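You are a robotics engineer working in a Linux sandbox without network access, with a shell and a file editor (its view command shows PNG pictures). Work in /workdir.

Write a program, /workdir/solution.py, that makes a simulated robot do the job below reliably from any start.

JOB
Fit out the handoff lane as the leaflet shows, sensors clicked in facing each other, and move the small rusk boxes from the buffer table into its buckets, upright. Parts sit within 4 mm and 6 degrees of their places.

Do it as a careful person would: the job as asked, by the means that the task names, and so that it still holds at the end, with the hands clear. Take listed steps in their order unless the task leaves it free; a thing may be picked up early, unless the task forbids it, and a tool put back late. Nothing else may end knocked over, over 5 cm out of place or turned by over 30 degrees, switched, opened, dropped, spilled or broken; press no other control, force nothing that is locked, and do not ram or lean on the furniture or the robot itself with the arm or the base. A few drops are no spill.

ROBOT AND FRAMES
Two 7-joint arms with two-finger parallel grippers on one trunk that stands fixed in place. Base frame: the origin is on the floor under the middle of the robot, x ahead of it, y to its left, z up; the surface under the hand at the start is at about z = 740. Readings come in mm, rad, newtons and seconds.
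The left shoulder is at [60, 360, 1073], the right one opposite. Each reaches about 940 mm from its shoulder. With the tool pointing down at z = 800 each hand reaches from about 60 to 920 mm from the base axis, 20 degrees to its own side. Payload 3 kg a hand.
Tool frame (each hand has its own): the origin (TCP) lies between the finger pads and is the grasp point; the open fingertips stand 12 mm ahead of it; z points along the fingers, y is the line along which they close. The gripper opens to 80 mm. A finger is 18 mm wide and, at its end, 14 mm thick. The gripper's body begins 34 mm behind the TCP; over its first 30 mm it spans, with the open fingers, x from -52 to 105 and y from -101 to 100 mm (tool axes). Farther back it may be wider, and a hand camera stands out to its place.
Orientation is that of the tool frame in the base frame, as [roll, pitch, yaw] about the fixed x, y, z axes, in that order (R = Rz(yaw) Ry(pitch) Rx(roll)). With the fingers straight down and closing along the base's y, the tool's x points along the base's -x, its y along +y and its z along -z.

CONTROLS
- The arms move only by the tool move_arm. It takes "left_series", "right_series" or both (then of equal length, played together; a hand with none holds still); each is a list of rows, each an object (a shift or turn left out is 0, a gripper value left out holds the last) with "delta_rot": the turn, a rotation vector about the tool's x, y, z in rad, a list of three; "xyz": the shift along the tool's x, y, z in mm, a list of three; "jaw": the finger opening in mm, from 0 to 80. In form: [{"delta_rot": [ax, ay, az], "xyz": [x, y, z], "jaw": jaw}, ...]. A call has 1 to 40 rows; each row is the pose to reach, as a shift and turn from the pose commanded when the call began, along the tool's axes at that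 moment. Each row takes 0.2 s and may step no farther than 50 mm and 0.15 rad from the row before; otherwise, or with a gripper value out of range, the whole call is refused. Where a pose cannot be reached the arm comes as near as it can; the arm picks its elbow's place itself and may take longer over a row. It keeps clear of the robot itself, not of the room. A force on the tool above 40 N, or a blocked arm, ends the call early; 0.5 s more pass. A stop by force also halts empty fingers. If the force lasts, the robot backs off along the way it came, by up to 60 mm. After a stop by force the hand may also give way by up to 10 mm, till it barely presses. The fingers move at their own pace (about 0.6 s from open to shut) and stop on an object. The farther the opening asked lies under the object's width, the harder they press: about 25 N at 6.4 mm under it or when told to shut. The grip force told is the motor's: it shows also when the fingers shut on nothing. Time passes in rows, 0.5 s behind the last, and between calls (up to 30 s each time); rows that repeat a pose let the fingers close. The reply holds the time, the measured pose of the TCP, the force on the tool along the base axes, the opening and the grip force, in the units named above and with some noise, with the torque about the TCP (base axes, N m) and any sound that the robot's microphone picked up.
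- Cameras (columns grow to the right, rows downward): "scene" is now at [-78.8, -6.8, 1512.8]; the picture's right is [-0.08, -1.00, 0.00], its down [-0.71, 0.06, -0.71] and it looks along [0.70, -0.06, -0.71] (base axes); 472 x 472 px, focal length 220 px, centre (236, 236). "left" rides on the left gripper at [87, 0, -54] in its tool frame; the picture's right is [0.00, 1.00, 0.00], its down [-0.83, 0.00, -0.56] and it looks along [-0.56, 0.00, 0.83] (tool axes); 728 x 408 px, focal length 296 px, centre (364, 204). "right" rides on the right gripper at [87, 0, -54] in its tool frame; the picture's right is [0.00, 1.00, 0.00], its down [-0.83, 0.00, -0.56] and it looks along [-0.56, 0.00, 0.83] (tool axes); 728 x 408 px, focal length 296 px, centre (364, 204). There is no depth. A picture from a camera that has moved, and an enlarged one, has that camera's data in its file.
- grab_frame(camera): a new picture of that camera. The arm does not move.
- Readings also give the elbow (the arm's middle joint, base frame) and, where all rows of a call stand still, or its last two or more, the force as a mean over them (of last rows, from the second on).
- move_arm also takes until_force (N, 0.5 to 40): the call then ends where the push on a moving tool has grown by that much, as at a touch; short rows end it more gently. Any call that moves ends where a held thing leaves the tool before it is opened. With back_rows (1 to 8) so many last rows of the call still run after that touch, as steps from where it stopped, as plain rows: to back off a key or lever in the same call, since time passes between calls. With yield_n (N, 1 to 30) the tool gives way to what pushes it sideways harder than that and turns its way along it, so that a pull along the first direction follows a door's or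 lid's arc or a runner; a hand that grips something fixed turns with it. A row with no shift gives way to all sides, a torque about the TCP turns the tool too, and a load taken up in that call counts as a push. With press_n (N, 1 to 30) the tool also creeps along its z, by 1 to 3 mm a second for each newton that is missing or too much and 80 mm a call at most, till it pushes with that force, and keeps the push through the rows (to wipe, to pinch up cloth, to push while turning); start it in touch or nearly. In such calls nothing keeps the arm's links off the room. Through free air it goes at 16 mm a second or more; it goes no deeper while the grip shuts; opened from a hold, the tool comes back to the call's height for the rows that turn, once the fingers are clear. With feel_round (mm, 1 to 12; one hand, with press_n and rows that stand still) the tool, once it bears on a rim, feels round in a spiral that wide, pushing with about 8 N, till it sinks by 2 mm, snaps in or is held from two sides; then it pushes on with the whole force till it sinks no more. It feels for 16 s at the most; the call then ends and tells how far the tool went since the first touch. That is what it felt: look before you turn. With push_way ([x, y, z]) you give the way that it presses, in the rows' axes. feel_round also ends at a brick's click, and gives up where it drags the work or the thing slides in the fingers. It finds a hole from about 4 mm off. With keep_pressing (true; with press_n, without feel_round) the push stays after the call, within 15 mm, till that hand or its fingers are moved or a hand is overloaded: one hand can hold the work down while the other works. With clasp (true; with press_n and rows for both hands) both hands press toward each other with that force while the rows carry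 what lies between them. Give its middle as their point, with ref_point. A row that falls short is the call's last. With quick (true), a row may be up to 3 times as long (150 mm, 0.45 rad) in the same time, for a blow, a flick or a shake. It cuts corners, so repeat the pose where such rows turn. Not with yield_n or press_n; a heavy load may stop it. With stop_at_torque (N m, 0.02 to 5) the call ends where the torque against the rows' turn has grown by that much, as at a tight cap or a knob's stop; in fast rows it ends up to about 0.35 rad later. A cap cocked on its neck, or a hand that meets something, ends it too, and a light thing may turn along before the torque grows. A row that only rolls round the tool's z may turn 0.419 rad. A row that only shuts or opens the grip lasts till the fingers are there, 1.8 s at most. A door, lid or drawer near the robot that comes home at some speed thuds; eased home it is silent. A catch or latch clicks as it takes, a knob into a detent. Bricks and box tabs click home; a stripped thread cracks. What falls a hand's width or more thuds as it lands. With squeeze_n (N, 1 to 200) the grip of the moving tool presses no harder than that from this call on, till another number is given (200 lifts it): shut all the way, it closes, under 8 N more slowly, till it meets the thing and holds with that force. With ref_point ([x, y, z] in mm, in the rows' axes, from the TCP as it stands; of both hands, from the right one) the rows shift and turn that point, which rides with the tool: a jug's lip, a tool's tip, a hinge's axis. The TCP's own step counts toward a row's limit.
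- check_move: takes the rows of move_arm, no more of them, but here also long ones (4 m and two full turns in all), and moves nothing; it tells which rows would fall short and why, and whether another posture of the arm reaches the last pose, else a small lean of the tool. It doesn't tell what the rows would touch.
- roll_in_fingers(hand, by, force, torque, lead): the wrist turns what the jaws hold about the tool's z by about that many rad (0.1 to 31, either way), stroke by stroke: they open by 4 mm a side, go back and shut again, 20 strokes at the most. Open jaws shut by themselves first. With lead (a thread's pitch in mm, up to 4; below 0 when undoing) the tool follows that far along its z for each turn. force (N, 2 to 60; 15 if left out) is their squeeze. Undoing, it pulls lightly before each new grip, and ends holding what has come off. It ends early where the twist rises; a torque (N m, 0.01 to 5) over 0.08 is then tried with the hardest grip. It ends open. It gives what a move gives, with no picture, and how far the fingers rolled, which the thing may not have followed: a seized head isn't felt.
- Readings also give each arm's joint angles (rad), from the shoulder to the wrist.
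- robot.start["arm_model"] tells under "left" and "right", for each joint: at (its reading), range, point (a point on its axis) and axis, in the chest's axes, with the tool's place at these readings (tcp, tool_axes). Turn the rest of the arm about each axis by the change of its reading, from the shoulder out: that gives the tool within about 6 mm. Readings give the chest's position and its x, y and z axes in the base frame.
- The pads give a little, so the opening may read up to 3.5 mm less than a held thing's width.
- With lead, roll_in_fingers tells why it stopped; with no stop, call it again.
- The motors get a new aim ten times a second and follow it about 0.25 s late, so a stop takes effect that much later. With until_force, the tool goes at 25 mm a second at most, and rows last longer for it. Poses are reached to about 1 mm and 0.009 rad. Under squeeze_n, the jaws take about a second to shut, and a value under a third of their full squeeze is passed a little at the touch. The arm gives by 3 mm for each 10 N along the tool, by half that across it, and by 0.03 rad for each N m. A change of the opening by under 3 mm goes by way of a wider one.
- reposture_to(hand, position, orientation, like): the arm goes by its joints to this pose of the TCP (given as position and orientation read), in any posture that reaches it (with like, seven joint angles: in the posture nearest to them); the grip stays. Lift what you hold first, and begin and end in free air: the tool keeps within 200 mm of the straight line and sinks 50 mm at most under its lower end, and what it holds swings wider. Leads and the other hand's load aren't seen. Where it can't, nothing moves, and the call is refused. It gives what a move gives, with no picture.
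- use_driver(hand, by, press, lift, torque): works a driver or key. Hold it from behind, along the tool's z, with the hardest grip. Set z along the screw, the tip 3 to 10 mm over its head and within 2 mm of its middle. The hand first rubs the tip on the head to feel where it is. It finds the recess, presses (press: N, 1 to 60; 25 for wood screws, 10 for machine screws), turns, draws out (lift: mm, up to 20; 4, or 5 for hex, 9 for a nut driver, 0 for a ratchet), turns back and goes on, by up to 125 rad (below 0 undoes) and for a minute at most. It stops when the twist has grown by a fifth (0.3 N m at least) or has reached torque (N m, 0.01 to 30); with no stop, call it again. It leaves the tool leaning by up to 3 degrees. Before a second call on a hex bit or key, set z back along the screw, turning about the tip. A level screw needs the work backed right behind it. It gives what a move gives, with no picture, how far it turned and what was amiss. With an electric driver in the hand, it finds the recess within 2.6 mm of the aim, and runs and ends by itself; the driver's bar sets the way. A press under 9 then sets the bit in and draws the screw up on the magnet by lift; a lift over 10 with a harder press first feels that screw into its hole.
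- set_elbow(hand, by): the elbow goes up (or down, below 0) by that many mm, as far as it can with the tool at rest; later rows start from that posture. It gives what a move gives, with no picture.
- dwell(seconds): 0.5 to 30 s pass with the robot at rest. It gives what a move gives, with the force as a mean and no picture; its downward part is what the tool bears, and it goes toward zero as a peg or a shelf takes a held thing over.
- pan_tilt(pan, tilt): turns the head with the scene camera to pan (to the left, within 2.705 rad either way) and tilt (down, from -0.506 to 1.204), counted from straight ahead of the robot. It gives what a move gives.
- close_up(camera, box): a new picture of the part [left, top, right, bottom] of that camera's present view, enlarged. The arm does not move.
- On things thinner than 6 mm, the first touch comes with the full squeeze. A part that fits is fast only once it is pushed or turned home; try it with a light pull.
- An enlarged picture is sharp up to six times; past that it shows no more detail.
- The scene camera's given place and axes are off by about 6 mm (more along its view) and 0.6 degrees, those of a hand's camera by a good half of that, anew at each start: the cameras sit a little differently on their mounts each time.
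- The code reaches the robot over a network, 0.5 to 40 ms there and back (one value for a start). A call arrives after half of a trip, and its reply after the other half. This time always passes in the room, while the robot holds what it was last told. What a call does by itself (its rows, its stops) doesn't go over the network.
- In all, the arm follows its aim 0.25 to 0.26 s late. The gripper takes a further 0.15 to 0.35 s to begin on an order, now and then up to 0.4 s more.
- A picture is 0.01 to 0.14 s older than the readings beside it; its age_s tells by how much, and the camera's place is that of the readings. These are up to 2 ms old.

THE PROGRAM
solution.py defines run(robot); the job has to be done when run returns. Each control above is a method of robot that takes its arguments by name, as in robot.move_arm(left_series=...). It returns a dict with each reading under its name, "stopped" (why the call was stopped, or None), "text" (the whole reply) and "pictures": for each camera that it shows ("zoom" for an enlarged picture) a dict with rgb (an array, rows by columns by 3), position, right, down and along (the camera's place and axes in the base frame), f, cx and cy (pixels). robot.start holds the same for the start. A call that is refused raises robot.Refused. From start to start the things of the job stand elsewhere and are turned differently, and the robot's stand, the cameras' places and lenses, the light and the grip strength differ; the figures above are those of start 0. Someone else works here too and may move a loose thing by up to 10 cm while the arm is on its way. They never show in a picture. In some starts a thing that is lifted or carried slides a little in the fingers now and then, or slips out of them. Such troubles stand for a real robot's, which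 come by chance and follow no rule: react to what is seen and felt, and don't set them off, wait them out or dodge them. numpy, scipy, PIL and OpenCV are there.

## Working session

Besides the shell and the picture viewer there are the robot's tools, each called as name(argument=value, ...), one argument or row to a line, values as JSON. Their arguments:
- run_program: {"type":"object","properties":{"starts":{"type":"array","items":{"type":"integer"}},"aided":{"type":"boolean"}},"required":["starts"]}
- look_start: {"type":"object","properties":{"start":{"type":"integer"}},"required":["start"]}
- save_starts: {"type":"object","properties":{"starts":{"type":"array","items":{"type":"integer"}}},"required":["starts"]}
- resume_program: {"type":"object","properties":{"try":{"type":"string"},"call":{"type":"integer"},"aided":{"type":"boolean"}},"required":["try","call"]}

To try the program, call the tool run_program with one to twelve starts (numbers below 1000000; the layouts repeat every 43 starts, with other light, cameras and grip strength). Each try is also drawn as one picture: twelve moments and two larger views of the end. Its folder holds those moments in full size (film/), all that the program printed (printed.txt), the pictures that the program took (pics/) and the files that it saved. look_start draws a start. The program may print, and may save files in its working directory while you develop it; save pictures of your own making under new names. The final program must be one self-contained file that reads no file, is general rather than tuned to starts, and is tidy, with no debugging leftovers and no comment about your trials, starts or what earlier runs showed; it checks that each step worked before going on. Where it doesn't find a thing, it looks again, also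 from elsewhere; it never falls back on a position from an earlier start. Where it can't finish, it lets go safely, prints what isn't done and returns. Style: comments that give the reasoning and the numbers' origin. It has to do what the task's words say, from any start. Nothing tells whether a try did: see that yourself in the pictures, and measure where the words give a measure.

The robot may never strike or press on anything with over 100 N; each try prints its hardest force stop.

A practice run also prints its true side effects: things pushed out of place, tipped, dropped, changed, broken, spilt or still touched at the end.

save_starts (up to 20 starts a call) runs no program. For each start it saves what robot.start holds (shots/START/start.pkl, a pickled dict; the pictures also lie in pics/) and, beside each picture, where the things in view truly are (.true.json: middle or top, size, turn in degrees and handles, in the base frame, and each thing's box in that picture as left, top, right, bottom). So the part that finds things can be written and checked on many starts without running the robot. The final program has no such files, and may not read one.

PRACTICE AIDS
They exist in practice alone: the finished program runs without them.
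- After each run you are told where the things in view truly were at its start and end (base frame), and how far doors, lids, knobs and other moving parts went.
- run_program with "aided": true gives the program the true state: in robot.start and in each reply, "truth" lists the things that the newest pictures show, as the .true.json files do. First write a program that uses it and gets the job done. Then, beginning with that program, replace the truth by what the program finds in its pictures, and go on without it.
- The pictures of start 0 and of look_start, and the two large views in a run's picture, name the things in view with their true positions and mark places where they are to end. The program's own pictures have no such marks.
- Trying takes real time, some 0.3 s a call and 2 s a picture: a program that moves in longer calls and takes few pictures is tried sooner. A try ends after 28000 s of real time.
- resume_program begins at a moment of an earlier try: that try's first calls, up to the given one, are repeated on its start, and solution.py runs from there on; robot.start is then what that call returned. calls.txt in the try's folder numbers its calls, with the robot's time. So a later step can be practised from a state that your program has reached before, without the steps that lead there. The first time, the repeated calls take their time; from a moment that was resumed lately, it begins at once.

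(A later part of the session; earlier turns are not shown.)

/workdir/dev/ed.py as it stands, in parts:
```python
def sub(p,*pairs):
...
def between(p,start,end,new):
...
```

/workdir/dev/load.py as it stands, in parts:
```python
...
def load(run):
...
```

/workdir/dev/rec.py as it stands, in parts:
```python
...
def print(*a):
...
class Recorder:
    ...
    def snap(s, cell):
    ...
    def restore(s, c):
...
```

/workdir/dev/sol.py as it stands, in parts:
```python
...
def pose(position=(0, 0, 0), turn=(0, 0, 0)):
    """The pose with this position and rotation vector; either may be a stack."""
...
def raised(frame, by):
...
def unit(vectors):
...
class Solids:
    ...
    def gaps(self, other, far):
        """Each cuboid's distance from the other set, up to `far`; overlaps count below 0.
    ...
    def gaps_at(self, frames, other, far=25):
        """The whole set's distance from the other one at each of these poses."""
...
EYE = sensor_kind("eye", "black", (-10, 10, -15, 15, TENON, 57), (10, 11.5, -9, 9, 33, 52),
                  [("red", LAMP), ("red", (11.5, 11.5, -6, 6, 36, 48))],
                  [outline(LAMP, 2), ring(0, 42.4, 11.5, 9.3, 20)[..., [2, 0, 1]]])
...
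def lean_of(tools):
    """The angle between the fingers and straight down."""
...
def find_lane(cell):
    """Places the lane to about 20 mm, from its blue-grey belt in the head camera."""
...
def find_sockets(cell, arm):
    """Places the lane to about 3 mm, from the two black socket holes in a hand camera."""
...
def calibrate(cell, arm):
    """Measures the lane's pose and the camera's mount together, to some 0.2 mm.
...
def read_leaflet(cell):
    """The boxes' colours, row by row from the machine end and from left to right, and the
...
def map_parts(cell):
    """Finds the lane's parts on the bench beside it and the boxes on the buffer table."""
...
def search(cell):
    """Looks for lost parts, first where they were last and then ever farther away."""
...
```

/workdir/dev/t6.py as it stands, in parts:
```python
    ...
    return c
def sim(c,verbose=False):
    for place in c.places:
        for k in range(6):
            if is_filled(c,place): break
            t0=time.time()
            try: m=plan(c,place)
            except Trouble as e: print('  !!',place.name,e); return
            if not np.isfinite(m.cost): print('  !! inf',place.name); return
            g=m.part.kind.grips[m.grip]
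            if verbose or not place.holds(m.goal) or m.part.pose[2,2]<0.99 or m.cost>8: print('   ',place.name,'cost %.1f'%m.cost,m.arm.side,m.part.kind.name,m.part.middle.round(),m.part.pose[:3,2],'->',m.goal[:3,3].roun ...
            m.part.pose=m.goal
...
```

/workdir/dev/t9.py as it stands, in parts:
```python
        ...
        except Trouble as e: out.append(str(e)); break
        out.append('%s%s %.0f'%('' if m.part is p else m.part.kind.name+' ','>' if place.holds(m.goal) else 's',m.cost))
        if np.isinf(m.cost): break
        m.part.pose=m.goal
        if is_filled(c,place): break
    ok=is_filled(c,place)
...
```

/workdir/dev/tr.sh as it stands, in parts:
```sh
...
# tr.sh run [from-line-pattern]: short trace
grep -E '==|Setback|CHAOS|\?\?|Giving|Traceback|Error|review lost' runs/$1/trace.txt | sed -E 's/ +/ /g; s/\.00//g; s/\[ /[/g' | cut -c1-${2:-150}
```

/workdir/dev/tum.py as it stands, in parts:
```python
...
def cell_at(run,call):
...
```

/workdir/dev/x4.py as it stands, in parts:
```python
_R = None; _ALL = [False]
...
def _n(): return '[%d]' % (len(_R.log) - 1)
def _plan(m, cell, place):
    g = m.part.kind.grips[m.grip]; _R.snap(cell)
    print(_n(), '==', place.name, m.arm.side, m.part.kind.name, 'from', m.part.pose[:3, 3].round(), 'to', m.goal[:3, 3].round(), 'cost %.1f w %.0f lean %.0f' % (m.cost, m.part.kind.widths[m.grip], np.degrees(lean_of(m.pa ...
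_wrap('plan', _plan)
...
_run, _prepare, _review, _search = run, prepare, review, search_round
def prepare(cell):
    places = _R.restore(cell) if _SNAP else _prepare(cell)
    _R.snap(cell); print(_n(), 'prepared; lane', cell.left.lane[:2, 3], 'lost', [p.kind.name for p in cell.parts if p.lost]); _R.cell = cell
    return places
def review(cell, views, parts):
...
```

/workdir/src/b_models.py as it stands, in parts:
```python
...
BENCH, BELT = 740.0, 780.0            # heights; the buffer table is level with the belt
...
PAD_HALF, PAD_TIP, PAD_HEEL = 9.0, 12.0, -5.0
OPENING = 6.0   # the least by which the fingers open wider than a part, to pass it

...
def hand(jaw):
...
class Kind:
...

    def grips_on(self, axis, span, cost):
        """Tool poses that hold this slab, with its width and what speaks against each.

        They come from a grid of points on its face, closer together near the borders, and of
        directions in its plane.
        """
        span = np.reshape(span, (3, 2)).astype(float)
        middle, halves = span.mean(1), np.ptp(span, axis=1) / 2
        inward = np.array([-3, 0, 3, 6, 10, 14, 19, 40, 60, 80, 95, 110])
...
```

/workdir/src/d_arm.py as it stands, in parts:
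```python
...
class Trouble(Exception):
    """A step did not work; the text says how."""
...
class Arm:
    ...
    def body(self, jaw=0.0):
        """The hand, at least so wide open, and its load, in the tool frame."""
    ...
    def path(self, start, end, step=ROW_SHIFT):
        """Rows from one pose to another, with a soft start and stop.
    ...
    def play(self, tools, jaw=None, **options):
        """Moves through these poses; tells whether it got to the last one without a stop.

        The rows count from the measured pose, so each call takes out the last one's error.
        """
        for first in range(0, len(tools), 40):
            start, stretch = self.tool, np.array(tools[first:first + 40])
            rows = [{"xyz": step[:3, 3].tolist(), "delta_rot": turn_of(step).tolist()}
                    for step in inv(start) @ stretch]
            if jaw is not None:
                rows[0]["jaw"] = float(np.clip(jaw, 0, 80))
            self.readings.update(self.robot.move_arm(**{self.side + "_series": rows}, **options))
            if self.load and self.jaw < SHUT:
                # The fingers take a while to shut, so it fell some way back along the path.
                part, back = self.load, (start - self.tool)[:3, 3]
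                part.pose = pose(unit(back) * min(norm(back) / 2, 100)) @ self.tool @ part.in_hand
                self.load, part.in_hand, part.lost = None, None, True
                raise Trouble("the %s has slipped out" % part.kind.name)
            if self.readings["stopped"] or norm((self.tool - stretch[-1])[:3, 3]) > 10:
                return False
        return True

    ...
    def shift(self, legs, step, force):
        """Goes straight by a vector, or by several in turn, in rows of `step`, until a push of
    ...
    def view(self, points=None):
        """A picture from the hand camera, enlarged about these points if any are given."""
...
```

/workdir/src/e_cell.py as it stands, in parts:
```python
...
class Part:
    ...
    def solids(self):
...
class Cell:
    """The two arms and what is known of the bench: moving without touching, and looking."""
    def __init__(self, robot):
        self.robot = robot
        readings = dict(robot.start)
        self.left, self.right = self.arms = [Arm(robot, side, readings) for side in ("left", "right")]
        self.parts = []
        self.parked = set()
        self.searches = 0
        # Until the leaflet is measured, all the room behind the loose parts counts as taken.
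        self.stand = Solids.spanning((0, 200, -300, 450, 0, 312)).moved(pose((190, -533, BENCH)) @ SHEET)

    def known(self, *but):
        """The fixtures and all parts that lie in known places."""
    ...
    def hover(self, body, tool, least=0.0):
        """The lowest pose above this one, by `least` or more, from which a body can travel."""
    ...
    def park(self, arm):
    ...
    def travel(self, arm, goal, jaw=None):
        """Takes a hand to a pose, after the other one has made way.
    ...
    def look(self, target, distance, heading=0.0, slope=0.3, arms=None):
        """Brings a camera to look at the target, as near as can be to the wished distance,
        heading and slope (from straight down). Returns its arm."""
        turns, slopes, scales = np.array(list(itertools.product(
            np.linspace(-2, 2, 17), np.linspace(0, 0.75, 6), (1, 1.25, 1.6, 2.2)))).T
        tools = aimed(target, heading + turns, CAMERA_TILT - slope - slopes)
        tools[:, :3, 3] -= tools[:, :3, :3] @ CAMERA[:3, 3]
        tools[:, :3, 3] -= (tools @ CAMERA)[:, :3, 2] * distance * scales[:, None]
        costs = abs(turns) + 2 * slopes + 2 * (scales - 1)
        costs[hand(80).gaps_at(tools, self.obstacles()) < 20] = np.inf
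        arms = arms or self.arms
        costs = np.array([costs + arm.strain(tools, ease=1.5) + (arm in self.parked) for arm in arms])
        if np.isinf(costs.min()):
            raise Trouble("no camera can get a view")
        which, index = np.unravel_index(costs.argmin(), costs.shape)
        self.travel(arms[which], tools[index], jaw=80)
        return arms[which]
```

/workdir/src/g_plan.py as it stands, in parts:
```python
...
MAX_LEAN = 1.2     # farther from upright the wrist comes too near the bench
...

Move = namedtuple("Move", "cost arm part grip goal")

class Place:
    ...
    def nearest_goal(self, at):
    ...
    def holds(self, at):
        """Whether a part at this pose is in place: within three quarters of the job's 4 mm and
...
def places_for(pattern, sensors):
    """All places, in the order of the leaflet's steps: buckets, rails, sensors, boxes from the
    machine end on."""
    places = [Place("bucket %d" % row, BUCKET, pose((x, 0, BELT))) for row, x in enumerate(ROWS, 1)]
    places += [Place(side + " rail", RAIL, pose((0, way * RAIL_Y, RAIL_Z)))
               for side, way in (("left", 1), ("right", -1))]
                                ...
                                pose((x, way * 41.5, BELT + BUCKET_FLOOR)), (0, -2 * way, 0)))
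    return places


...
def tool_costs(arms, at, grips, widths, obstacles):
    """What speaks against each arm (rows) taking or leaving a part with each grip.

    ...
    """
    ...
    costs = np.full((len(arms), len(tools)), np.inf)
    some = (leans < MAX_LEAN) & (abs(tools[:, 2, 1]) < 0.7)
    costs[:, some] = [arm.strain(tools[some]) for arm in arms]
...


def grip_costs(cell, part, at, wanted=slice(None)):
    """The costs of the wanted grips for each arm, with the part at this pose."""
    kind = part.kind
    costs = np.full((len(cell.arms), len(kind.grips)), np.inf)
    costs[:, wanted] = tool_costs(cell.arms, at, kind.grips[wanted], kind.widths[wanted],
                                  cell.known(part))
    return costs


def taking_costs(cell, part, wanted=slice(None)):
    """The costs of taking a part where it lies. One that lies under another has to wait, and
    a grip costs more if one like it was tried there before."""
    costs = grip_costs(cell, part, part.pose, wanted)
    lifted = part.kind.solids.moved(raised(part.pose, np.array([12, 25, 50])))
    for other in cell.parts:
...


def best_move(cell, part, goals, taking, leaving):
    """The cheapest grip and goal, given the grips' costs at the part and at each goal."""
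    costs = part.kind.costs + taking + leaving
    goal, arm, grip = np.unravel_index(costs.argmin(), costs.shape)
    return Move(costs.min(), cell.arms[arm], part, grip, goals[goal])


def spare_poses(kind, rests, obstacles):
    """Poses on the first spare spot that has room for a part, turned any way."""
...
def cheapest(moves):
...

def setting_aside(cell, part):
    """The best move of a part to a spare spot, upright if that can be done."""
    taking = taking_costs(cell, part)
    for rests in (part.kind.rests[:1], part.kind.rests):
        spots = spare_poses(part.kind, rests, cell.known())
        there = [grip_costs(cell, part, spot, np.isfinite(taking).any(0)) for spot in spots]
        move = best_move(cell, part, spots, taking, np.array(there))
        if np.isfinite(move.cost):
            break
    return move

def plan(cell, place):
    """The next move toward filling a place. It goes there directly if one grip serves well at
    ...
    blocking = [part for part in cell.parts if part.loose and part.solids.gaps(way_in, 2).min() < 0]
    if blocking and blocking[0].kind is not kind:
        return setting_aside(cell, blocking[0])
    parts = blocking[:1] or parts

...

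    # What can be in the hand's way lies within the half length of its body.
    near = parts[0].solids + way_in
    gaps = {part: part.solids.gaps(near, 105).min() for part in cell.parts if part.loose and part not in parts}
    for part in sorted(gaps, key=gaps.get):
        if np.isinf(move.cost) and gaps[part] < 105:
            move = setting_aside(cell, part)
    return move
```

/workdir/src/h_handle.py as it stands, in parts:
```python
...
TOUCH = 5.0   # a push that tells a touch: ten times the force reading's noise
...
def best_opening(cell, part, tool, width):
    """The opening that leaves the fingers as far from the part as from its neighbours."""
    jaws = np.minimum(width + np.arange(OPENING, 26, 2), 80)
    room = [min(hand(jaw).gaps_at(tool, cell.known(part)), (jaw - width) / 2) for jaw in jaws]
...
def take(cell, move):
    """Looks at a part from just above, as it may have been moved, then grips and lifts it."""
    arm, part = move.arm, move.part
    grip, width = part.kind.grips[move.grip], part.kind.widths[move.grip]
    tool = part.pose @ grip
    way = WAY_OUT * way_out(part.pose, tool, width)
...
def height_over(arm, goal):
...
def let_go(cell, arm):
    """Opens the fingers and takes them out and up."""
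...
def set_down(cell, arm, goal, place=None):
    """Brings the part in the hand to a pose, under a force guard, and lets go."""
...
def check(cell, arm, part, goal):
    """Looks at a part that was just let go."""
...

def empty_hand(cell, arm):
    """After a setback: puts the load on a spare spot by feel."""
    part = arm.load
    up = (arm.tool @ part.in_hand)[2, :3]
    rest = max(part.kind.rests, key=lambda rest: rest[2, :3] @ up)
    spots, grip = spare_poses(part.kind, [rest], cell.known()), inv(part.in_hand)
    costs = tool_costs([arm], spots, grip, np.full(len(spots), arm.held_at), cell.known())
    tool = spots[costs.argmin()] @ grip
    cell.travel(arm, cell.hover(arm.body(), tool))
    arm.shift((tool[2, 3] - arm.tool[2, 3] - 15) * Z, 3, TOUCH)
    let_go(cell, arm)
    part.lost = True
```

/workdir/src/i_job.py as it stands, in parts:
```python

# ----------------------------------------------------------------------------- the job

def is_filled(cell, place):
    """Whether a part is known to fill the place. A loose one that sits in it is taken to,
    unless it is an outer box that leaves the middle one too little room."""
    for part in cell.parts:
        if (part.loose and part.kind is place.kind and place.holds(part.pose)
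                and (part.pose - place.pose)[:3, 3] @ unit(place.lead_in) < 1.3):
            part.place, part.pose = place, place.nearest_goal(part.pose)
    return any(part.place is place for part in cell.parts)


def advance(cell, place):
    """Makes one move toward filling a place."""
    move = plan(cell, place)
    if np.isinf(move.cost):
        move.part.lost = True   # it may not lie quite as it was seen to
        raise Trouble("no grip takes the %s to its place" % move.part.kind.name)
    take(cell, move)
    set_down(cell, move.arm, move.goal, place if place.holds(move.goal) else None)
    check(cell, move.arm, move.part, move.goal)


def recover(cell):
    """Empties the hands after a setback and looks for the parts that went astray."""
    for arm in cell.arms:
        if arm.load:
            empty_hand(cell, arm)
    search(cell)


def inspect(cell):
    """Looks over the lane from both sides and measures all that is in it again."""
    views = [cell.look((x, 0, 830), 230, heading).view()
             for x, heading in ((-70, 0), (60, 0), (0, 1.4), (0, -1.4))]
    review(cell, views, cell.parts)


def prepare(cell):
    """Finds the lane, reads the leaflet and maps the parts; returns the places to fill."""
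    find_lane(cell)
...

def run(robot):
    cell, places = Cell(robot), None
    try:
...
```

```bash
cd /workdir && cp -r src src_v18 && cat dev/ed.py && python - <<'EOF'
import sys; sys.path.insert(0,'dev')
from ed import *
sub('src/b_models.py', '''    def grips_on(self, axis, span, cost):''', '''    def askew(self, skew):
        """Its grips turned about the fingers by this angle, and how wide it is for them."""
        widths = (self.widths + 2 * PAD_HALF * abs(np.sin(skew))) / np.cos(skew)
        return self.grips @ pose(turn=Z * skew), widths

    def grips_on(self, axis, span, cost):''')
sub('src/g_plan.py',
'''Move = namedtuple("Move", "cost arm part grip goal")''',
'''# A move without a goal only gets its part out of the way.
Move = namedtuple("Move", "cost arm part grip width goal")''',
'''    some = (leans < MAX_LEAN) & (abs(tools[:, 2, 1]) < 0.7)''',
'''    some = (leans < MAX_LEAN) & (abs(tools[:, 2, 1]) < 0.7) & (widths < OPEN - 4)''',
'''def grip_costs(cell, part, at, wanted=slice(None)):
    """The costs of the wanted grips for each arm, with the part at this pose."""
    kind = part.kind
    costs = np.full((len(cell.arms), len(kind.grips)), np.inf)
    costs[:, wanted] = tool_costs(cell.arms, at, kind.grips[wanted], kind.widths[wanted],
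                                  cell.known(part))
    return costs


def taking_costs(cell, part, wanted=slice(None)):''',
'''def grip_costs(cell, part, at, wanted=slice(None), skew=0.0):
    """The costs of the wanted grips for each arm, with the part at this pose."""
    grips, widths = part.kind.askew(skew)
    costs = np.full((len(cell.arms), len(grips)), np.inf)
    costs[:, wanted] = tool_costs(cell.arms, at, grips[wanted], widths[wanted], cell.known(part))
    return costs


def taking_costs(cell, part, wanted=slice(None), skew=0.0):''',
'''    costs = grip_costs(cell, part, part.pose, wanted)
''', '''    costs = grip_costs(cell, part, part.pose, wanted, skew)
''',
'''def best_move(cell, part, goals, taking, leaving):''', '''def best_move(cell, part, goals, taking, leaving, skew=0.0):''',
'''    goal, arm, grip = np.unravel_index(costs.argmin(), costs.shape)
    return Move(costs.min(), cell.arms[arm], part, grip, goals[goal])''',
'''    goal, arm, grip = np.unravel_index(costs.argmin(), costs.shape)
    grips, widths = part.kind.askew(skew)
    return Move(costs.min(), cell.arms[arm], part, grips[grip], widths[grip], goals[goal])''')
between('src/g_plan.py', 'def setting_aside(cell, part):', 'def plan(cell, place):', '''def setting_aside(cell, part):
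    """The best move that gets a part out of the way. Where no grip fits squarely the fingers
    come askew: they then hold it by their edges, or turn it so that a square grip fits."""
    return cheapest(best_move(cell, part, [None], taking_costs(cell, part, skew=skew),
                              np.full((1, 1, 1), 30 * abs(skew)), skew)
                    for skew in (0, 0.2, -0.2, 0.4, -0.4))


''')
sub('src/g_plan.py', '''    gaps = {part: part.solids.gaps(near, 105).min() for part in cell.parts if part.loose and part not in parts}
    for part in sorted(gaps, key=gaps.get):
        if np.isinf(move.cost) and gaps[part] < 105:
            move = setting_aside(cell, part)
    return move''', '''    neighbours = [part for part in cell.parts if part.loose and part not in parts
                  and part.solids.gaps(near, 105).min() < 105]
    for part in sorted(neighbours, key=lambda part: part.solids.gaps(near, 105).min()) + parts:
        if np.isinf(move.cost):
            move = setting_aside(cell, part)
    return move''')
sub('src/b_models.py', '''OPENING = 6.0   # the least''', '''OPEN = 80.0     # the widest opening
OPENING = 6.0   # the least''')
import re
for f in ('e_cell','h_handle'):
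    p=f'src/{f}.py'; s=open(p).read()
    s=s.replace('hand(80)','hand(OPEN)').replace('jaw=80','jaw=OPEN').replace('26, 2), 80)','26, 2), OPEN)'); open(p,'w').write(s)
sub('src/d_arm.py','np.clip(jaw, 0, 80)','np.clip(jaw, 0, OPEN)')
sub('src/h_handle.py', '''    arm, part = move.arm, move.part
    grip, width = part.kind.grips[move.grip], part.kind.widths[move.grip]
''', '''    arm, part, grip, width = move.arm, move.part, move.grip, move.width
''')
s=open('src/h_handle.py').read()
s=s[:s.index('def empty_hand(cell, arm):')]+'''def empty_hand(cell, arm):
    """Puts the load down by feel, the way up that it is: on a spare spot, or where the hand is
    if it cannot get there. It then has to be looked for."""
    part, grip = arm.load, inv(arm.load.in_hand)
    up = (arm.tool @ part.in_hand)[2, :3]
    rest = max(part.kind.rests, key=lambda rest: rest[2, :3] @ up)
    try:
        spots = spare_poses(part.kind, [rest], cell.known())
        costs = tool_costs([arm], spots, grip, np.full(len(spots), arm.held_at), cell.known())
        cell.travel(arm, cell.hover(arm.body(), spots[costs.argmin()] @ grip))
    except Trouble as trouble:
        print("No spare spot reached:", trouble)
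    if arm.load:
        arm.shift(-(height_over(arm, raised(rest, BENCH)) + 15) * Z, 3, TOUCH)
        let_go(cell, arm)
        part.lost = True
'''
open('src/h_handle.py','w').write(s)
sub('src/e_cell.py', '''        self.parts = []
''', '''        self.places, self.parts = [], []
''')
open('src/i_job.py','w').write('''

# ----------------------------------------------------------------------------- the job

MAX_MOVES = 60   # three for each place
PATIENCE = 6     # it gives up when the same setback has come so often


def is_filled(cell, place):
    """Whether a part is known to fill the place. A loose one that sits in it is taken to,
    unless it is an outer box that leaves the middle one too little room."""
    for part in cell.parts:
        if (part.loose and part.kind is place.kind and place.holds(part.pose)
                and (part.pose - place.pose)[:3, 3] @ unit(place.lead_in) < 1.3):
            part.place, part.pose = place, place.nearest_goal(part.pose)
    return any(part.place is place for part in cell.parts)


def open_places(cell):
    return [place for place in cell.places if not is_filled(cell, place)]


def prepare(cell):
    """Finds the lane, reads the leaflet and maps the parts."""
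    find_lane(cell)
    for arm in cell.arms:
        find_sockets(cell, arm)
        calibrate(cell, arm)
    cell.places = places_for(*read_leaflet(cell))
    cell.parts = [Part(place.kind) for place in cell.places]
    map_parts(cell)


def recover(cell):
    """Empties the hands and looks for the parts that went astray."""
    for arm in cell.arms:
        if arm.load:
            empty_hand(cell, arm)
    search(cell)


def advance(cell, place):
    """Makes one move toward filling a place."""
    move = plan(cell, place)
    if np.isinf(move.cost):
        move.part.lost = True   # it may not lie quite as it was seen to
        raise Trouble("no grip takes the %s to its place" % move.part.kind.name)
    take(cell, move)
    if move.goal is None:
        recover(cell)
    else:
        set_down(cell, move.arm, move.goal, place if place.holds(move.goal) else None)
        check(cell, move.arm, move.part, move.goal)


def inspect(cell):
    """Looks over the lane from both sides and measures all that is in it again."""
    views = [cell.look((x, 0, 830), 230, heading).view()
             for x, heading in ((-70, 0), (60, 0), (0, 1.4), (0, -1.4))]
    review(cell, views, cell.parts)
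    search(cell)


def work(cell):
    """Fills the first open place, again and again, until an inspection finds none open."""
    if not cell.places:
        prepare(cell)
    recover(cell)
    for _ in range(MAX_MOVES):
        if not open_places(cell):
            inspect(cell)
        if not open_places(cell):
            return
        advance(cell, open_places(cell)[0])
    raise Trouble("the moves lead nowhere")


def run(robot):
    cell, setbacks = Cell(robot), Counter()
    while max(setbacks.values(), default=0) < PATIENCE:
        try:
            work(cell)
            break
        except Exception as trouble:   # a refused call or an unreadable picture counts too
            print("Setback:", trouble)
            setbacks[str(trouble)[:40]] += 1
    for arm in cell.arms:
        try:
            if arm.load:
                empty_hand(cell, arm)
            cell.park(arm)
        except (Trouble, robot.Refused) as trouble:
            print("The %s hand is not parked: %s" % (arm.side, trouble))
    undone = [place.name for place in open_places(cell)] if cell.places else ["all of it"]
    print("Not done: " + ", ".join(undone) if undone else "The lane is fitted out and filled.")
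''')
# dev harness
sub('dev/x4.py', "    g = m.part.kind.grips[m.grip]; _R.snap(cell)", "    g = m.grip; _R.snap(cell)",
 "m.goal[:3, 3].round(), 'cost", "'aside' if m.goal is None else m.goal[:3, 3].round(), 'cost",
 "m.part.kind.widths[m.grip]", "m.width",
 "    places = _R.restore(cell) if _SNAP else _prepare(cell)\n", "    _R.restore(cell) if _SNAP else _prepare(cell)\n",
 "    return places\n", "")
s=open('dev/x4.py').read()
s=s.replace("def run(robot):\n    global _R", '''_work = work
def work(cell):
    try: _work(cell)
    except Trouble: raise
    except Exception: print(_tb.format_exc()); _print('EXC', _tb.format_exc()[-300:]); raise
for _m in ('raise_elbow', 'unwind'):
    def _w(s, f=getattr(Arm, _m), m=_m):
        q = np.array(s.readings[s.side + '_joint angles']); t = s.tool; f(s)
        print('    ', _n(), 'ELBOW', m, s.side, q, '->', np.array(s.readings[s.side + '_joint angles']), 'moved', (s.tool - t)[:3, 3], s.readings['text'][:0])
    setattr(Arm, _m, _w)
def run(robot):
    global _R''')
open('dev/x4.py','w').write(s)
sub('dev/rec.py', "        return places\n", "        c.places = places\n")
sub('dev/t6.py', "g=m.part.kind.grips[m.grip]", "g=m.grip\n            if m.goal is None: print('    aside',m.part.kind.name,'cost %.1f w %.1f'%(m.cost,m.width)); m.goal=aside(c,m)", "m.part.kind.widths[m.grip]", "m.width",
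 "def sim(c,", '''def aside(c,m):
    up=m.part.pose[2,:3]; rest=max(m.part.kind.rests,key=lambda r:r[2,:3]@up); spots=spare_poses(m.part.kind,[rest],c.known())
    costs=tool_costs([m.arm],spots,m.grip,np.full(len(spots),m.width),c.known()); return spots[costs.argmin()]
def sim(c,''')
sub('dev/t9.py', "'>' if place.holds(m.goal) else 's'", "'a' if m.goal is None else '>' if place.holds(m.goal) else 's'", "        m.part.pose=m.goal\n", "        m.part.pose=aside(c,m) if m.goal is None else m.goal\n")
EOF
python dev/build.py && cd dev && (timeout 570 python t9.py 101 > /tmp/t9a.txt 2>&1 & timeout 570 python t9.py 102 > /tmp/t9b.txt 2>&1; wait); cat /tmp/t9?.txt | cut -c1-3 | sort | uniq -c; grep -hE "BAD|a [0-9]|Error|File" /tmp/t9?.txt | cut -c1-170
```

```text
def sub(p,*pairs):
    s=open(p).read()
    for a,b in zip(pairs[::2],pairs[1::2]):
        assert s.count(a)==1,(p,a,s.count(a))
        s=s.replace(a,b)
    open(p,'w').write(s)
def between(p,start,end,new):
    s=open(p).read(); i=s.index(start); j=s.index(end,i) if end else len(s)
    open(p,'w').write(s[:i]+new+s[j:])
      1 BAD
    268 ok 
BAD 0 bucket 4 [ -43. -132.  805.] [-0.6 -0.8  0. ] [0. 1. 0.] ['reflector a 2', 'a inf'] 27s
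ok  0 eye [-20. -97. 795.] [-0.5  0.9  0. ] [0. 1. 0.] ['blue box a 0', 'reflector a 2', 'yellow box a 0', 'a 18', '> 9'] 55s
ok  5 eye [-28.  98. 795.] [-0.5 -0.8  0. ] [ 0. -1.  0.] ['blue box a 1', 'yellow box a 0', 'red box a 1', 'a 19', 's 12', '> 2'] 47s
ok  3 eye [ -61. -135.  762.] [-0.  0. -1.] [ 0.  0. -1.] ['blue box a 0', 'yellow box a 0', 'a 17', 's 18', '> 7'] 59s
ok  0 eye [ -53. -133.  775.] [0. 0. 1.] [0. 0. 1.] ['blue box a 0', 'yellow box a 0', 'a 19', '> 1'] 46s
```

```bash
cd /workdir && python - <<'EOF'
import sys; sys.path.insert(0,'dev')
from ed import *
between('src/g_plan.py', '''
    # What can be in the hand's way lies within''', None, '''    return move if np.isfinite(move.cost) else making_room(cell, parts[0], way_in)
''')
sub('src/g_plan.py', 'def plan(cell, place):', '''def making_room(cell, part, way_in):
    """A move for when no grip serves: of the part itself if it lies too tight to be taken, else
    of the nearest other one within the hand's half length, 105 mm."""
    gaps = {other: other.solids.gaps(part.solids + way_in, 105).min()
            for other in cell.parts if other.loose}
    if np.isfinite(taking_costs(cell, part)).any():
        del gaps[part]
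    for other in sorted(gaps, key=gaps.get):
        if gaps[other] < 105 and np.isfinite((move := setting_aside(cell, other)).cost):
            return move
    part.lost = True   # it may not lie quite as it was seen to
    raise Trouble("no grip takes the %s to its place" % part.kind.name)


def plan(cell, place):''',
'''    if blocking and blocking[0].kind is not kind:
        return setting_aside(cell, blocking[0])
''', '''    if blocking and blocking[0].kind is not kind:
        return making_room(cell, parts[0], way_in)
''')
sub('src/i_job.py', '''    if np.isinf(move.cost):
        move.part.lost = True   # it may not lie quite as it was seen to
        raise Trouble("no grip takes the %s to its place" % move.part.kind.name)
''', '')
EOF
python --version; sed -n '/^def plan/,$p' src/g_plan.py; python dev/build.py && cd dev && cat > t10.py <<'EOF'
from t6 import *
for run in sys.argv[1:]:
    print(run); sim(cell_at(run,10**6))
EOF
timeout 500 python t10.py 018_start52 018_start51 018_start48 2>&1 | cut -c1-170
```

```text
Python 3.13.15
def plan(cell, place):
    """The next move toward filling a place. It goes there directly if one grip serves well at
    both ends; else to a spare spot, for the other hand or another grip; else it clears the way."""
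    kind = place.kind
    parts = [part for part in cell.parts if part.kind is kind and part.loose]
    if not parts:
        raise Trouble("no %s to be found" % kind.name)
    # One that has fallen onto the lane comes first, before more is built round it.
    parts = [part for part in parts if within(part.middle, LANE_AREA)] or parts
    way_in = kind.solids.moved(raised(place.pose, np.arange(0, 100, 20)))
    blocking = [part for part in cell.parts if part.loose and part.solids.gaps(way_in, 2).min() < 0]
    if blocking and blocking[0].kind is not kind:
        return making_room(cell, parts[0], way_in)
    parts = blocking[:1] or parts

    goals, leaving = [], []
    for fall in falls_for(kind):
        if fall == 0 or np.isinf(np.min(leaving[:len(kind.twins)])):
            goals += list(place.goals)
            leaving += [grip_costs(cell, parts[0], goal) + fall / 6 for goal in raised(place.goals, fall)]
    leaving = np.array(leaving)
    useful = np.isfinite(leaving).any((0, 1))
    move = cheapest(best_move(cell, part, goals, taking_costs(cell, part, useful), leaving)
                    for part in parts)
    for detours, rests in enumerate((kind.rests[:1], kind.rests), 1):
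        if move.cost > (kind.costs + leaving).min() + 2 * DETOUR * detours:
            part = min(parts, key=lambda part: taking_costs(cell, part).min())
            move = cheapest([move, staging(cell, part, rests, leaving)])
    return move if np.isfinite(move.cost) else making_room(cell, parts[0], way_in)
018_start52
  !! eye no grip takes the eye to its place
018_start51
    bucket 4 cost 16.9 right bucket [  80. -150.  790.] [0.91 0.39 0.16] -> [-302.   58.  805.] [0.71 0.71 0.  ] w 33.0 [-29.  46.  16.] [34. 38.] 10.4s
    bucket 4 cost 6.7 left bucket [-290.   70.  805.] [0.71 0.71 0.  ] -> [-117.    0.  780.] [0. 0. 1.] w 3.5 [27. 25. 30.] [52. 38.] 1.0s
    reflector cost 17.0 right reflector [ 103. -393.  750.] [-1.    0.09  0.04] -> [-317.   43.  748.] [0.71 0.71 0.  ] w 36.0 [-10.   0.  53.] [2. 0.] 12.5s
    reflector cost 9.0 right reflector [-290.   70.  748.] [0.71 0.71 0.  ] -> [-117. -122.  807.] [0. 0. 1.] w 36.0 [-10.   0.  49.] [37. 52.] 2.3s
018_start48
    eye cost 13.9 right eye [  96. -129.  775.] [-0. -0.  1.] -> [-117.  122.  807.] [0. 0. 1.] w 21.5 [  1. -18.  51.] [53. 52.] 12.7s
```

```bash
cd /workdir/dev && cat > t11.py <<'EOF'
from t6 import *
c=cell_at('018_start52',10**6)
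p=[p for p in c.parts if p.kind is EYE][0]; print(p.pose.round(2),p.middle,p.lost); p.lost=False
for skew in (0,.1,-.1,.2,-.2,.3,-.3,.4,-.4):
    g,w=EYE.askew(skew); T=p.pose@g; ok=(lean_of(T)<1.2)&(abs(T[:,2,1])<.7)
    out=[]
    for W in np.unique(w):
        s=ok&(w==W)
        if s.any():
            gp=hand(W+6).gaps_at(T[s],c.known(p),12); i=gp.argmax(); out.append('w%.0f gap %.1f %s'%(W,gp[i],g[s][i][:3,3].round()))
    print(skew,out)
EOF
python t11.py
```

```text
[[ -0.96  -0.01  -0.28 -21.87]
 [  0.28   0.    -0.96  37.87]
 [  0.01  -1.     0.   806.18]
 [  0.     0.     0.     1.  ]] [-31.6    4.25 806.25] False
0 ['w22 gap -0.9 [  1. -18.  19.]', 'w57 gap -1.4 [  5. -10.  28.]']
0.1 ['w23 gap -0.9 [  1. -18.  19.]', 'w59 gap -3.2 [  8. -10.  28.]']
-0.1 ['w23 gap -0.9 [  1. -18.  19.]', 'w59 gap -0.9 [  5. -10.  28.]']
0.2 ['w26 gap -0.9 [  1. -18.  19.]', 'w62 gap -4.4 [-5. -7. 28.]']
-0.2 ['w26 gap -0.9 [  1. -15.  19.]', 'w62 gap 0.0 [  0. -13.  28.]']
0.3 ['w28 gap -0.8 [  1. -18.  19.]', 'w65 gap -2.0 [ -5. -10.  28.]']
-0.3 ['w28 gap 0.7 [  1. -15.  16.]', 'w65 gap -0.3 [ -5. -10.  28.]']
0.4 ['w31 gap 0.3 [  1. -18.  19.]', 'w69 gap -4.1 [  0. -13.  28.]']
-0.4 ['w31 gap 1.1 [  1. -15.  16.]', 'w69 gap -3.7 [  0. -13.  28.]']
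```

```bash
cd /workdir && python - <<'EOF'
import sys; sys.path.insert(0,'dev')
from ed import *
between('src/b_models.py', '    def askew(self, skew):', '    def grips_on(', '''    def shifted_grips(self, back=0.0, skew=0.0):
        """Its grips drawn back along the fingers and turned about them, and its widths for those."""
        widths = (self.widths + 2 * PAD_HALF * abs(np.sin(skew))) / np.cos(skew)
        return self.grips @ pose(-back * Z, skew * Z), widths

''')
s=open('src/g_plan.py').read()
s=s.replace('skew=0.0):','shift=()):').replace('part.kind.askew(skew)','part.kind.shifted_grips(*shift)').replace('part.pose, wanted, skew)','part.pose, wanted, shift)')
open('src/g_plan.py','w').write(s)
between('src/g_plan.py', 'def setting_aside(cell, part):', 'def making_room(', '''def setting_aside(cell, part):
    """A move that gets a part out of the way. Where no proper grip fits, the fingers take less
    of it, or come askew: they then hold it by their edges or turn it so that a grip fits."""
    for skew, back in itertools.product((0, 0.2, -0.2, 0.4, -0.4), (0, 3)):
        move = best_move(cell, part, [None], taking_costs(cell, part, shift=(back, skew)),
                         np.zeros((1, 1, 1)), (back, skew))
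        if np.isfinite(move.cost):
            break
    return move


''')
EOF
python dev/build.py && cd dev && timeout 500 python t10.py 018_start52  2>&1 | cut -c1-170; cd ..; python dev/build.py dev/rec.py dev/x4.py dev/chaos.py
```

```text
018_start52
    aside eye cost 6.9 w 21.5
Traceback (most recent call last):
  File "/workdir/dev/t10.py", line 3, in <module>
    print(run); sim(cell_at(run,10**6))
                ~~~^^^^^^^^^^^^^^^^^^^^
  File "/workdir/dev/t6.py", line 18, in sim
    if m.goal is None: print('    aside',m.part.kind.name,'cost %.1f w %.1f'%(m.cost,m.width)); m.goal=aside(c,m)
                                                                                                ^^^^^^
AttributeError: can't set attribute
```

```bash
cd /workdir && sed -i 's/; m.goal=aside(c,m)/; m=m._replace(goal=aside(c,m))/' dev/t6.py && grep -c CHAOS solution.py
```

```text
1
```

run_program(
  starts=[86,89,92,94],
)

```text
start 86: the program ran to its end; ended at 2349 s after 1102 calls; force stops 0; side effects: none; picture: runs/019_start86/film.png
truly, at the start (base frame, mm): lane bucket middle [649.0, -265.0, 756.0], turned 75.0 degrees; lane bucket middle [464.0, -180.0, 756.0], turned 55.0 degrees; lane bucket middle [562.0, -510.0, 756.0], turned -156.0 degrees; lane bucket middle [840.0, -253.0, 756.0], turned 95.0 degrees; guide rail middle [622.0, -387.0, 750.0], turned -93.0 degrees; guide rail middle [645.0, -430.0, 750.0], turned -89.0 degrees; small rusk box middle [782.0, 330.0, 817.0], turned -91.0 degrees; small rusk box middle [532.0, 396.0, 817.0], turned 149.0 degrees; small rusk box middle [609.0, 384.0, 817.0], turned -96.0 degrees; small rusk box middle [631.0, 233.0, 817.0], turned 43.0 degrees; small rusk box middle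 [776.0, 396.0, 817.0], turned -91.0 degrees; small rusk box middle [707.0, 244.0, 817.0], turned -92.0 degrees; small rusk box middle [628.0, 309.0, 817.0], turned -93.0 degrees; small rusk box middle [706.0, 322.0, 817.0], turned 42.0 degrees; small rusk box middle [538.0, 294.0, 817.0], turned -67.0 degrees; small rusk box middle [706.0, 392.0, 817.0], turned -87.0 degrees
truly, at the end (base frame, mm): lane bucket middle [548.0, 0.0, 796.0], turned 90.0 degrees; lane bucket middle [626.0, 0.0, 796.0], turned 90.0 degrees; lane bucket middle [783.0, 0.0, 796.0], turned 90.0 degrees; lane bucket middle [704.0, 0.0, 796.0], turned 90.0 degrees; guide rail middle [665.0, 87.0, 824.0], turned -90.0 degrees; guide rail middle [665.0, -87.0, 824.0], turned -90.0 degrees; small rusk box middle [548.0, 42.0, 828.0], turned -90.0 degrees; small rusk box middle [548.0, 2.0, 828.0], turned 90.0 degrees; small rusk box middle [548.0, -40.0, 828.0], turned 90.0 degrees; small rusk box middle [783.0, 42.0, 828.0], turned 90.0 degrees; small rusk box middle [627.0, 0.0, 828.0], turned -90.0 degrees; small rusk box middle [704.0, 1.0, 828.0], turned -90.0 degrees; small rusk box middle [704.0, 41.0, 828.0], turned -90.0 degrees; small rusk box middle [626.0, -41.0, 828.0], turned 90.0 degrees; small rusk box middle [783.0, 1.0, 828.0], turned 90.0 degrees; small rusk box middle [626.0, 42.0, 828.0], turned -90.0 degrees
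The lane is fitted out and filled.
cpu 480 wall 2861

start 89: the program ran to its end; ended at 1811 s after 854 calls; force stops 0; side effects: none; picture: runs/019_start89/film.png
truly, at the start (base frame, mm): lane bucket middle [401.0, -64.0, 756.0], turned 118.0 degrees; lane bucket middle [528.0, -219.0, 756.0], turned 169.0 degrees; lane bucket middle [796.0, -200.0, 756.0], turned -75.0 degrees; lane bucket middle [653.0, -97.0, 756.0], turned 179.0 degrees; guide rail middle [557.0, -482.0, 750.0], turned -70.0 degrees; guide rail middle [644.0, -368.0, 750.0], turned -87.0 degrees; small rusk box middle [791.0, 394.0, 817.0], turned 48.0 degrees; small rusk box middle [550.0, 487.0, 817.0], turned -77.0 degrees; small rusk box middle [624.0, 444.0, 817.0], turned -89.0 degrees; small rusk box middle [627.0, 266.0, 817.0], turned -143.0 degrees; small rusk box middle [765.0, 483.0, 817.0], turned -80.0 degrees; small rusk box middle [717.0, 290.0, 817.0], turned -91.0 degrees; small rusk box middle [610.0, 380.0, 817.0], turned -68.0 degrees; small rusk box middle [688.0, 372.0, 817.0], turned -72.0 degrees; small rusk box middle [535.0, 359.0, 817.0], turned -85.0 degrees; small rusk box middle [696.0, 450.0, 817.0], turned -92.0 degrees
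truly, at the end (base frame, mm): lane bucket middle [782.0, 50.0, 796.0], turned -90.0 degrees; lane bucket middle [548.0, 51.0, 796.0], turned 90.0 degrees; lane bucket middle [626.0, 51.0, 796.0], turned -90.0 degrees; lane bucket middle [704.0, 51.0, 796.0], turned 90.0 degrees; guide rail middle [666.0, -37.0, 824.0], turned 90.0 degrees; guide rail middle [665.0, 137.0, 824.0], turned 90.0 degrees; small rusk box middle [703.0, 10.0, 828.0], turned 90.0 degrees; small rusk box middle [704.0, 52.0, 828.0], turned -90.0 degrees; small rusk box middle [626.0, 92.0, 828.0], turned -90.0 degrees; small rusk box middle [548.0, 9.0, 828.0], turned 90.0 degrees; small rusk box middle [782.0, 50.0, 828.0], turned -90.0 degrees; small rusk box middle [547.0, 51.0, 828.0], turned -90.0 degrees; small rusk box middle [626.0, 10.0, 828.0], turned -90.0 degrees; small rusk box middle [703.0, 92.0, 828.0], turned -90.0 degrees; small rusk box middle [626.0, 51.0, 828.0], turned -90.0 degrees; small rusk box middle [783.0, 91.0, 828.0], turned -90.0 degrees
The lane is fitted out and filled.
cpu 386 wall 2226

start 92: the program ran to its end; ended at 1423 s after 688 calls; force stops 0; side effects: none; picture: runs/019_start92/film.png
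truly, at the start (base frame, mm): lane bucket middle [400.0, -240.0, 756.0], turned -156.0 degrees; lane bucket middle [613.0, -279.0, 756.0], turned -95.0 degrees; lane bucket middle [667.0, -151.0, 756.0], turned 11.0 degrees; lane bucket middle [744.0, -255.0, 756.0], turned -165.0 degrees; guide rail middle [627.0, -382.0, 750.0], turned -87.0 degrees; guide rail middle [639.0, -464.0, 750.0], turned -89.0 degrees; small rusk box middle [776.0, 329.0, 817.0], turned -78.0 degrees; small rusk box middle [542.0, 380.0, 817.0], turned -70.0 degrees; small rusk box middle [627.0, 375.0, 817.0], turned -79.0 degrees; small rusk box middle [627.0, 216.0, 817.0], turned -169.0 degrees; small rusk box middle [785.0, 394.0, 817.0], turned -85.0 degrees; small rusk box middle [699.0, 221.0, 817.0], turned -88.0 degrees; small rusk box middle [617.0, 300.0, 817.0], turned 87.0 degrees; small rusk box middle [694.0, 296.0, 817.0], turned -93.0 degrees; small rusk box middle [534.0, 290.0, 817.0], turned -88.0 degrees; small rusk box middle [705.0, 395.0, 817.0], turned -88.0 degrees
truly, at the end (base frame, mm): lane bucket middle [782.0, 0.0, 796.0], turned -90.0 degrees; lane bucket middle [626.0, 1.0, 796.0], turned -90.0 degrees; lane bucket middle [548.0, 0.0, 796.0], turned -90.0 degrees; lane bucket middle [704.0, 1.0, 796.0], turned -90.0 degrees; guide rail middle [664.0, 87.0, 824.0], turned -90.0 degrees; guide rail middle [666.0, -87.0, 824.0], turned -90.0 degrees; small rusk box middle [625.0, 0.0, 828.0], turned -90.0 degrees; small rusk box middle [547.0, 1.0, 828.0], turned -90.0 degrees; small rusk box middle [781.0, 41.0, 828.0], turned 90.0 degrees; small rusk box middle [626.0, 42.0, 828.0], turned -90.0 degrees; small rusk box middle [547.0, 42.0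, 828.0], turned -90.0 degrees; small rusk box middle [625.0, -40.0, 828.0], turned -90.0 degrees; small rusk box middle [703.0, 42.0, 828.0], turned 90.0 degrees; small rusk box middle [704.0, 0.0, 828.0], turned -90.0 degrees; small rusk box middle [703.0, -40.0, 828.0], turned 90.0 degrees; small rusk box middle [781.0, -41.0, 828.0], turned 90.0 degrees
The lane is fitted out and filled.
cpu 310 wall 1750

start 94: the program ran to its end; ended at 1094 s after 580 calls; force stops 0; side effects: none; picture: runs/019_start94/film.png
truly, at the start (base frame, mm): lane bucket middle [446.0, -212.0, 756.0], turned -42.0 degrees; lane bucket middle [608.0, -210.0, 756.0], turned 100.0 degrees; lane bucket middle [715.0, -168.0, 756.0], turned -82.0 degrees; lane bucket middle [823.0, -234.0, 756.0], turned -66.0 degrees; guide rail middle [462.0, -375.0, 750.0], turned 94.0 degrees; guide rail middle [731.0, -391.0, 750.0], turned -175.0 degrees; small rusk box middle [771.0, 295.0, 817.0], turned 10.0 degrees; small rusk box middle [550.0, 382.0, 817.0], turned -13.0 degrees; small rusk box middle [617.0, 400.0, 817.0], turned -95.0 degrees; small rusk box middle [620.0, 222.0, 817.0], turned -84.0 degrees; small rusk box middle [785.0, 363.0, 817.0], turned -88.0 degrees; small rusk box middle [722.0, 221.0, 817.0], turned -93.0 degrees; small rusk box middle [620.0, 340.0, 817.0], turned -93.0 degrees; small rusk box middle [695.0, 293.0, 817.0], turned -18.0 degrees; small rusk box middle [554.0, 302.0, 817.0], turned -90.0 degrees; small rusk box middle [701.0, 363.0, 817.0], turned 91.0 degrees
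truly, at the end (base frame, mm): lane bucket middle [626.0, 0.0, 796.0], turned 90.0 degrees; lane bucket middle [704.0, 0.0, 796.0], turned 90.0 degrees; lane bucket middle [548.0, 0.0, 796.0], turned -90.0 degrees; lane bucket middle [782.0, 0.0, 796.0], turned -90.0 degrees; guide rail middle [665.0, -87.0, 824.0], turned 90.0 degrees; guide rail middle [665.0, 87.0, 824.0], turned 90.0 degrees; small rusk box middle [705.0, -42.0, 828.0], turned 90.0 degrees; small rusk box middle [548.0, 0.0, 828.0], turned -90.0 degrees; small rusk box middle [548.0, -41.0, 828.0], turned -90.0 degrees; small rusk box middle [782.0, -41.0, 828.0], turned -90.0 degrees; small rusk box middle [626.0, 0.0, 828.0], turned -90.0 degrees; small rusk box middle [705.0, 41.0, 828.0], turned -90.0 degrees; small rusk box middle [705.0, -2.0, 828.0], turned -90.0 degrees; small rusk box middle [627.0, -41.0, 828.0], turned -90.0 degrees; small rusk box middle [548.0, 42.0, 828.0], turned 90.0 degrees; small rusk box middle [627.0, 41.0, 828.0], turned 90.0 degrees
The lane is fitted out and filled.
cpu 160 wall 1361
```

```bash
cd /workdir; for s in 86 89 92 94; do echo "== $s: drops $(grep -c CHAOS runs/019_start$s/trace.txt) searches $(grep -c '?? search' runs/019_start$s/trace.txt)"; grep -E 'Setback|No spare' runs/019_start$s/trace.txt | sort | uniq -c; grep ELBOW runs/019_start$s/trace.txt | sed -E 's/ +/ /g' | cut -c1-170 | head -4;  grep -c ELBOW runs/019_start$s/trace.txt; done
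```

```text
== 86: drops 9 searches 18
      1 No spare spot reached: the blue box has slipped out
      1 Setback: a part is not where it was
      1 Setback: no free way for the left hand
      3 Setback: the blue box does not go in
      3 Setback: the blue box has slipped out
      1 Setback: the bucket has slipped out
      2 Setback: the eye has slipped out
      2 Setback: the rail has slipped out
      2 Setback: the red box has slipped out
      1 Setback: the right arm fell short (stopped in row 18 (right hand): the held thing left the tool; the commanded pose is now the measured one)
      2 Setback: the yellow box has slipped out
 [77] ELBOW raise_elbow right [ 0.17 0.62 -0.60 1.51 0.26 1.72 -0.18] -> [ 0.12 0.60 -0.52 1.51 0.22 1.71 -0.15] moved [-0.10 -0.10 -0.10] 
 [80] ELBOW raise_elbow right [ 0.35 -0.03 -0.60 2.34 0.05 0.90 0.52] -> [ 0.35 -0.03 -0.60 2.34 0.05 0.90 0.52] moved [ 0.10 -0.00 -0.10] 
 [83] ELBOW raise_elbow right [ 0.32 0.07 -0.60 2.26 0.31 0.84 1.42] -> [ 0.32 0.07 -0.60 2.26 0.31 0.84 1.42] moved [-0.10 0.00 0.00] 
 [86] ELBOW raise_elbow right [ 0.22 -0.02 -0.55 2.34 -0.07 0.91 -0.48] -> [ 0.22 -0.02 -0.55 2.34 -0.07 0.91 -0.48] moved [ 0.00 0.00 -0.10] 
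22
== 89: drops 9 searches 12
      1 No spare spot reached: the rail has slipped out
      2 Setback: the blue box has slipped out
      1 Setback: the bucket has slipped out
      1 Setback: the eye has slipped out
      1 Setback: the rail has slipped out
      2 Setback: the red box has slipped out
      2 Setback: the yellow box has slipped out
 [82] ELBOW raise_elbow right [ 0.96 1.05 -0.76 1.23 0.68 0.88 0.14] -> [ 0.71 0.92 -0.35 1.25 0.22 0.78 0.34] moved [ 0.40 -0.20 0.00] 
 [137] ELBOW raise_elbow right [ 0.25 -0.54 -0.54 2.55 -0.30 1.09 -0.08] -> [ 0.08 -0.50 -0.39 2.56 -0.21 1.06 -0.16] moved [ 0.00 0.00 0.00] 
 [164] ELBOW raise_elbow left [ 0.55 1.19 0.62 1.08 -0.67 1.06 0.98] -> [ 0.69 1.12 0.36 1.10 -0.39 0.99 0.88] moved [ 0.10 -0.20 0.50] 
 [227] ELBOW raise_elbow left [ 0.23 0.84 0.60 1.84 -1.13 0.65 -1.32] -> [ 0.66 0.72 0.12 1.89 -0.65 0.42 -1.56] moved [-0.00 -0.10 -0.50] 
16
== 92: drops 5 searches 12
      2 No spare spot reached: the blue box has slipped out
      3 Setback: the bucket has slipped out
      1 Setback: the left arm fell short (stopped in row 2 (left hand): the held thing left the tool; the commanded pose is now the measured one)
      1 Setback: the left arm fell short (stopped in row 26 (left hand): the held thing left the tool; the commanded pose is now the measured one)
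      1 Setback: the red box has slipped out
      1 Setback: the yellow box has slipped out
 [110] ELBOW raise_elbow left [ 1.00 0.72 -0.60 1.35 0.45 1.34 0.25] -> [ 0.95 0.70 -0.51 1.35 0.39 1.32 0.28] moved [-0.00 -0.10 0.10] 
 [117] ELBOW raise_elbow left [ 1.02 0.68 -0.56 1.43 0.45 1.21 0.78] -> [ 0.91 0.64 -0.40 1.43 0.34 1.19 0.83] moved [ 0.20 0.20 -0.10] 
 [291] ELBOW raise_elbow right [ 0.08 0.88 -0.51 1.53 0.64 1.10 0.35] -> [-0.15 0.81 -0.21 1.55 0.38 1.03 0.47] moved [ 0.50 -0.50 1.30] 
 [306] ELBOW raise_elbow left [ 0.55 -0.68 -0.80 2.54 -0.51 1.16 0.09] -> [-0.12 -0.47 -0.20 2.56 -0.11 1.04 -0.25] moved [-0.00 -0.10 -0.30] 
6
== 94: drops 3 searches 4
      2 Setback: the bucket has slipped out
      1 Setback: the rail has slipped out
 [153] ELBOW raise_elbow right [-0.29 0.67 0.59 2.04 -0.32 0.49 -1.22] -> [-0.01 0.59 0.33 2.05 0.05 0.47 -1.47] moved [ 0.00 0.20 0.00] 
 [192] ELBOW raise_elbow left [ 0.48 -0.66 -0.74 2.56 -0.47 1.14 0.06] -> [ 0.12 -0.53 -0.42 2.57 -0.24 1.07 -0.14] moved [ 0.10 -0.10 0.30] 
 [341] ELBOW raise_elbow right [ 1.21 1.08 -0.61 1.13 0.44 0.87 0.58] -> [ 1.05 1.01 -0.34 1.15 0.13 0.83 0.72] moved [ 0.10 -0.30 -0.50] 
 [373] ELBOW raise_elbow right [ 0.34 -0.58 -0.63 2.56 -0.36 1.10 -0.04] -> [-0.06 -0.48 -0.26 2.57 -0.14 1.04 -0.23] moved [ 0.00 0.10 -0.10] 
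5
```

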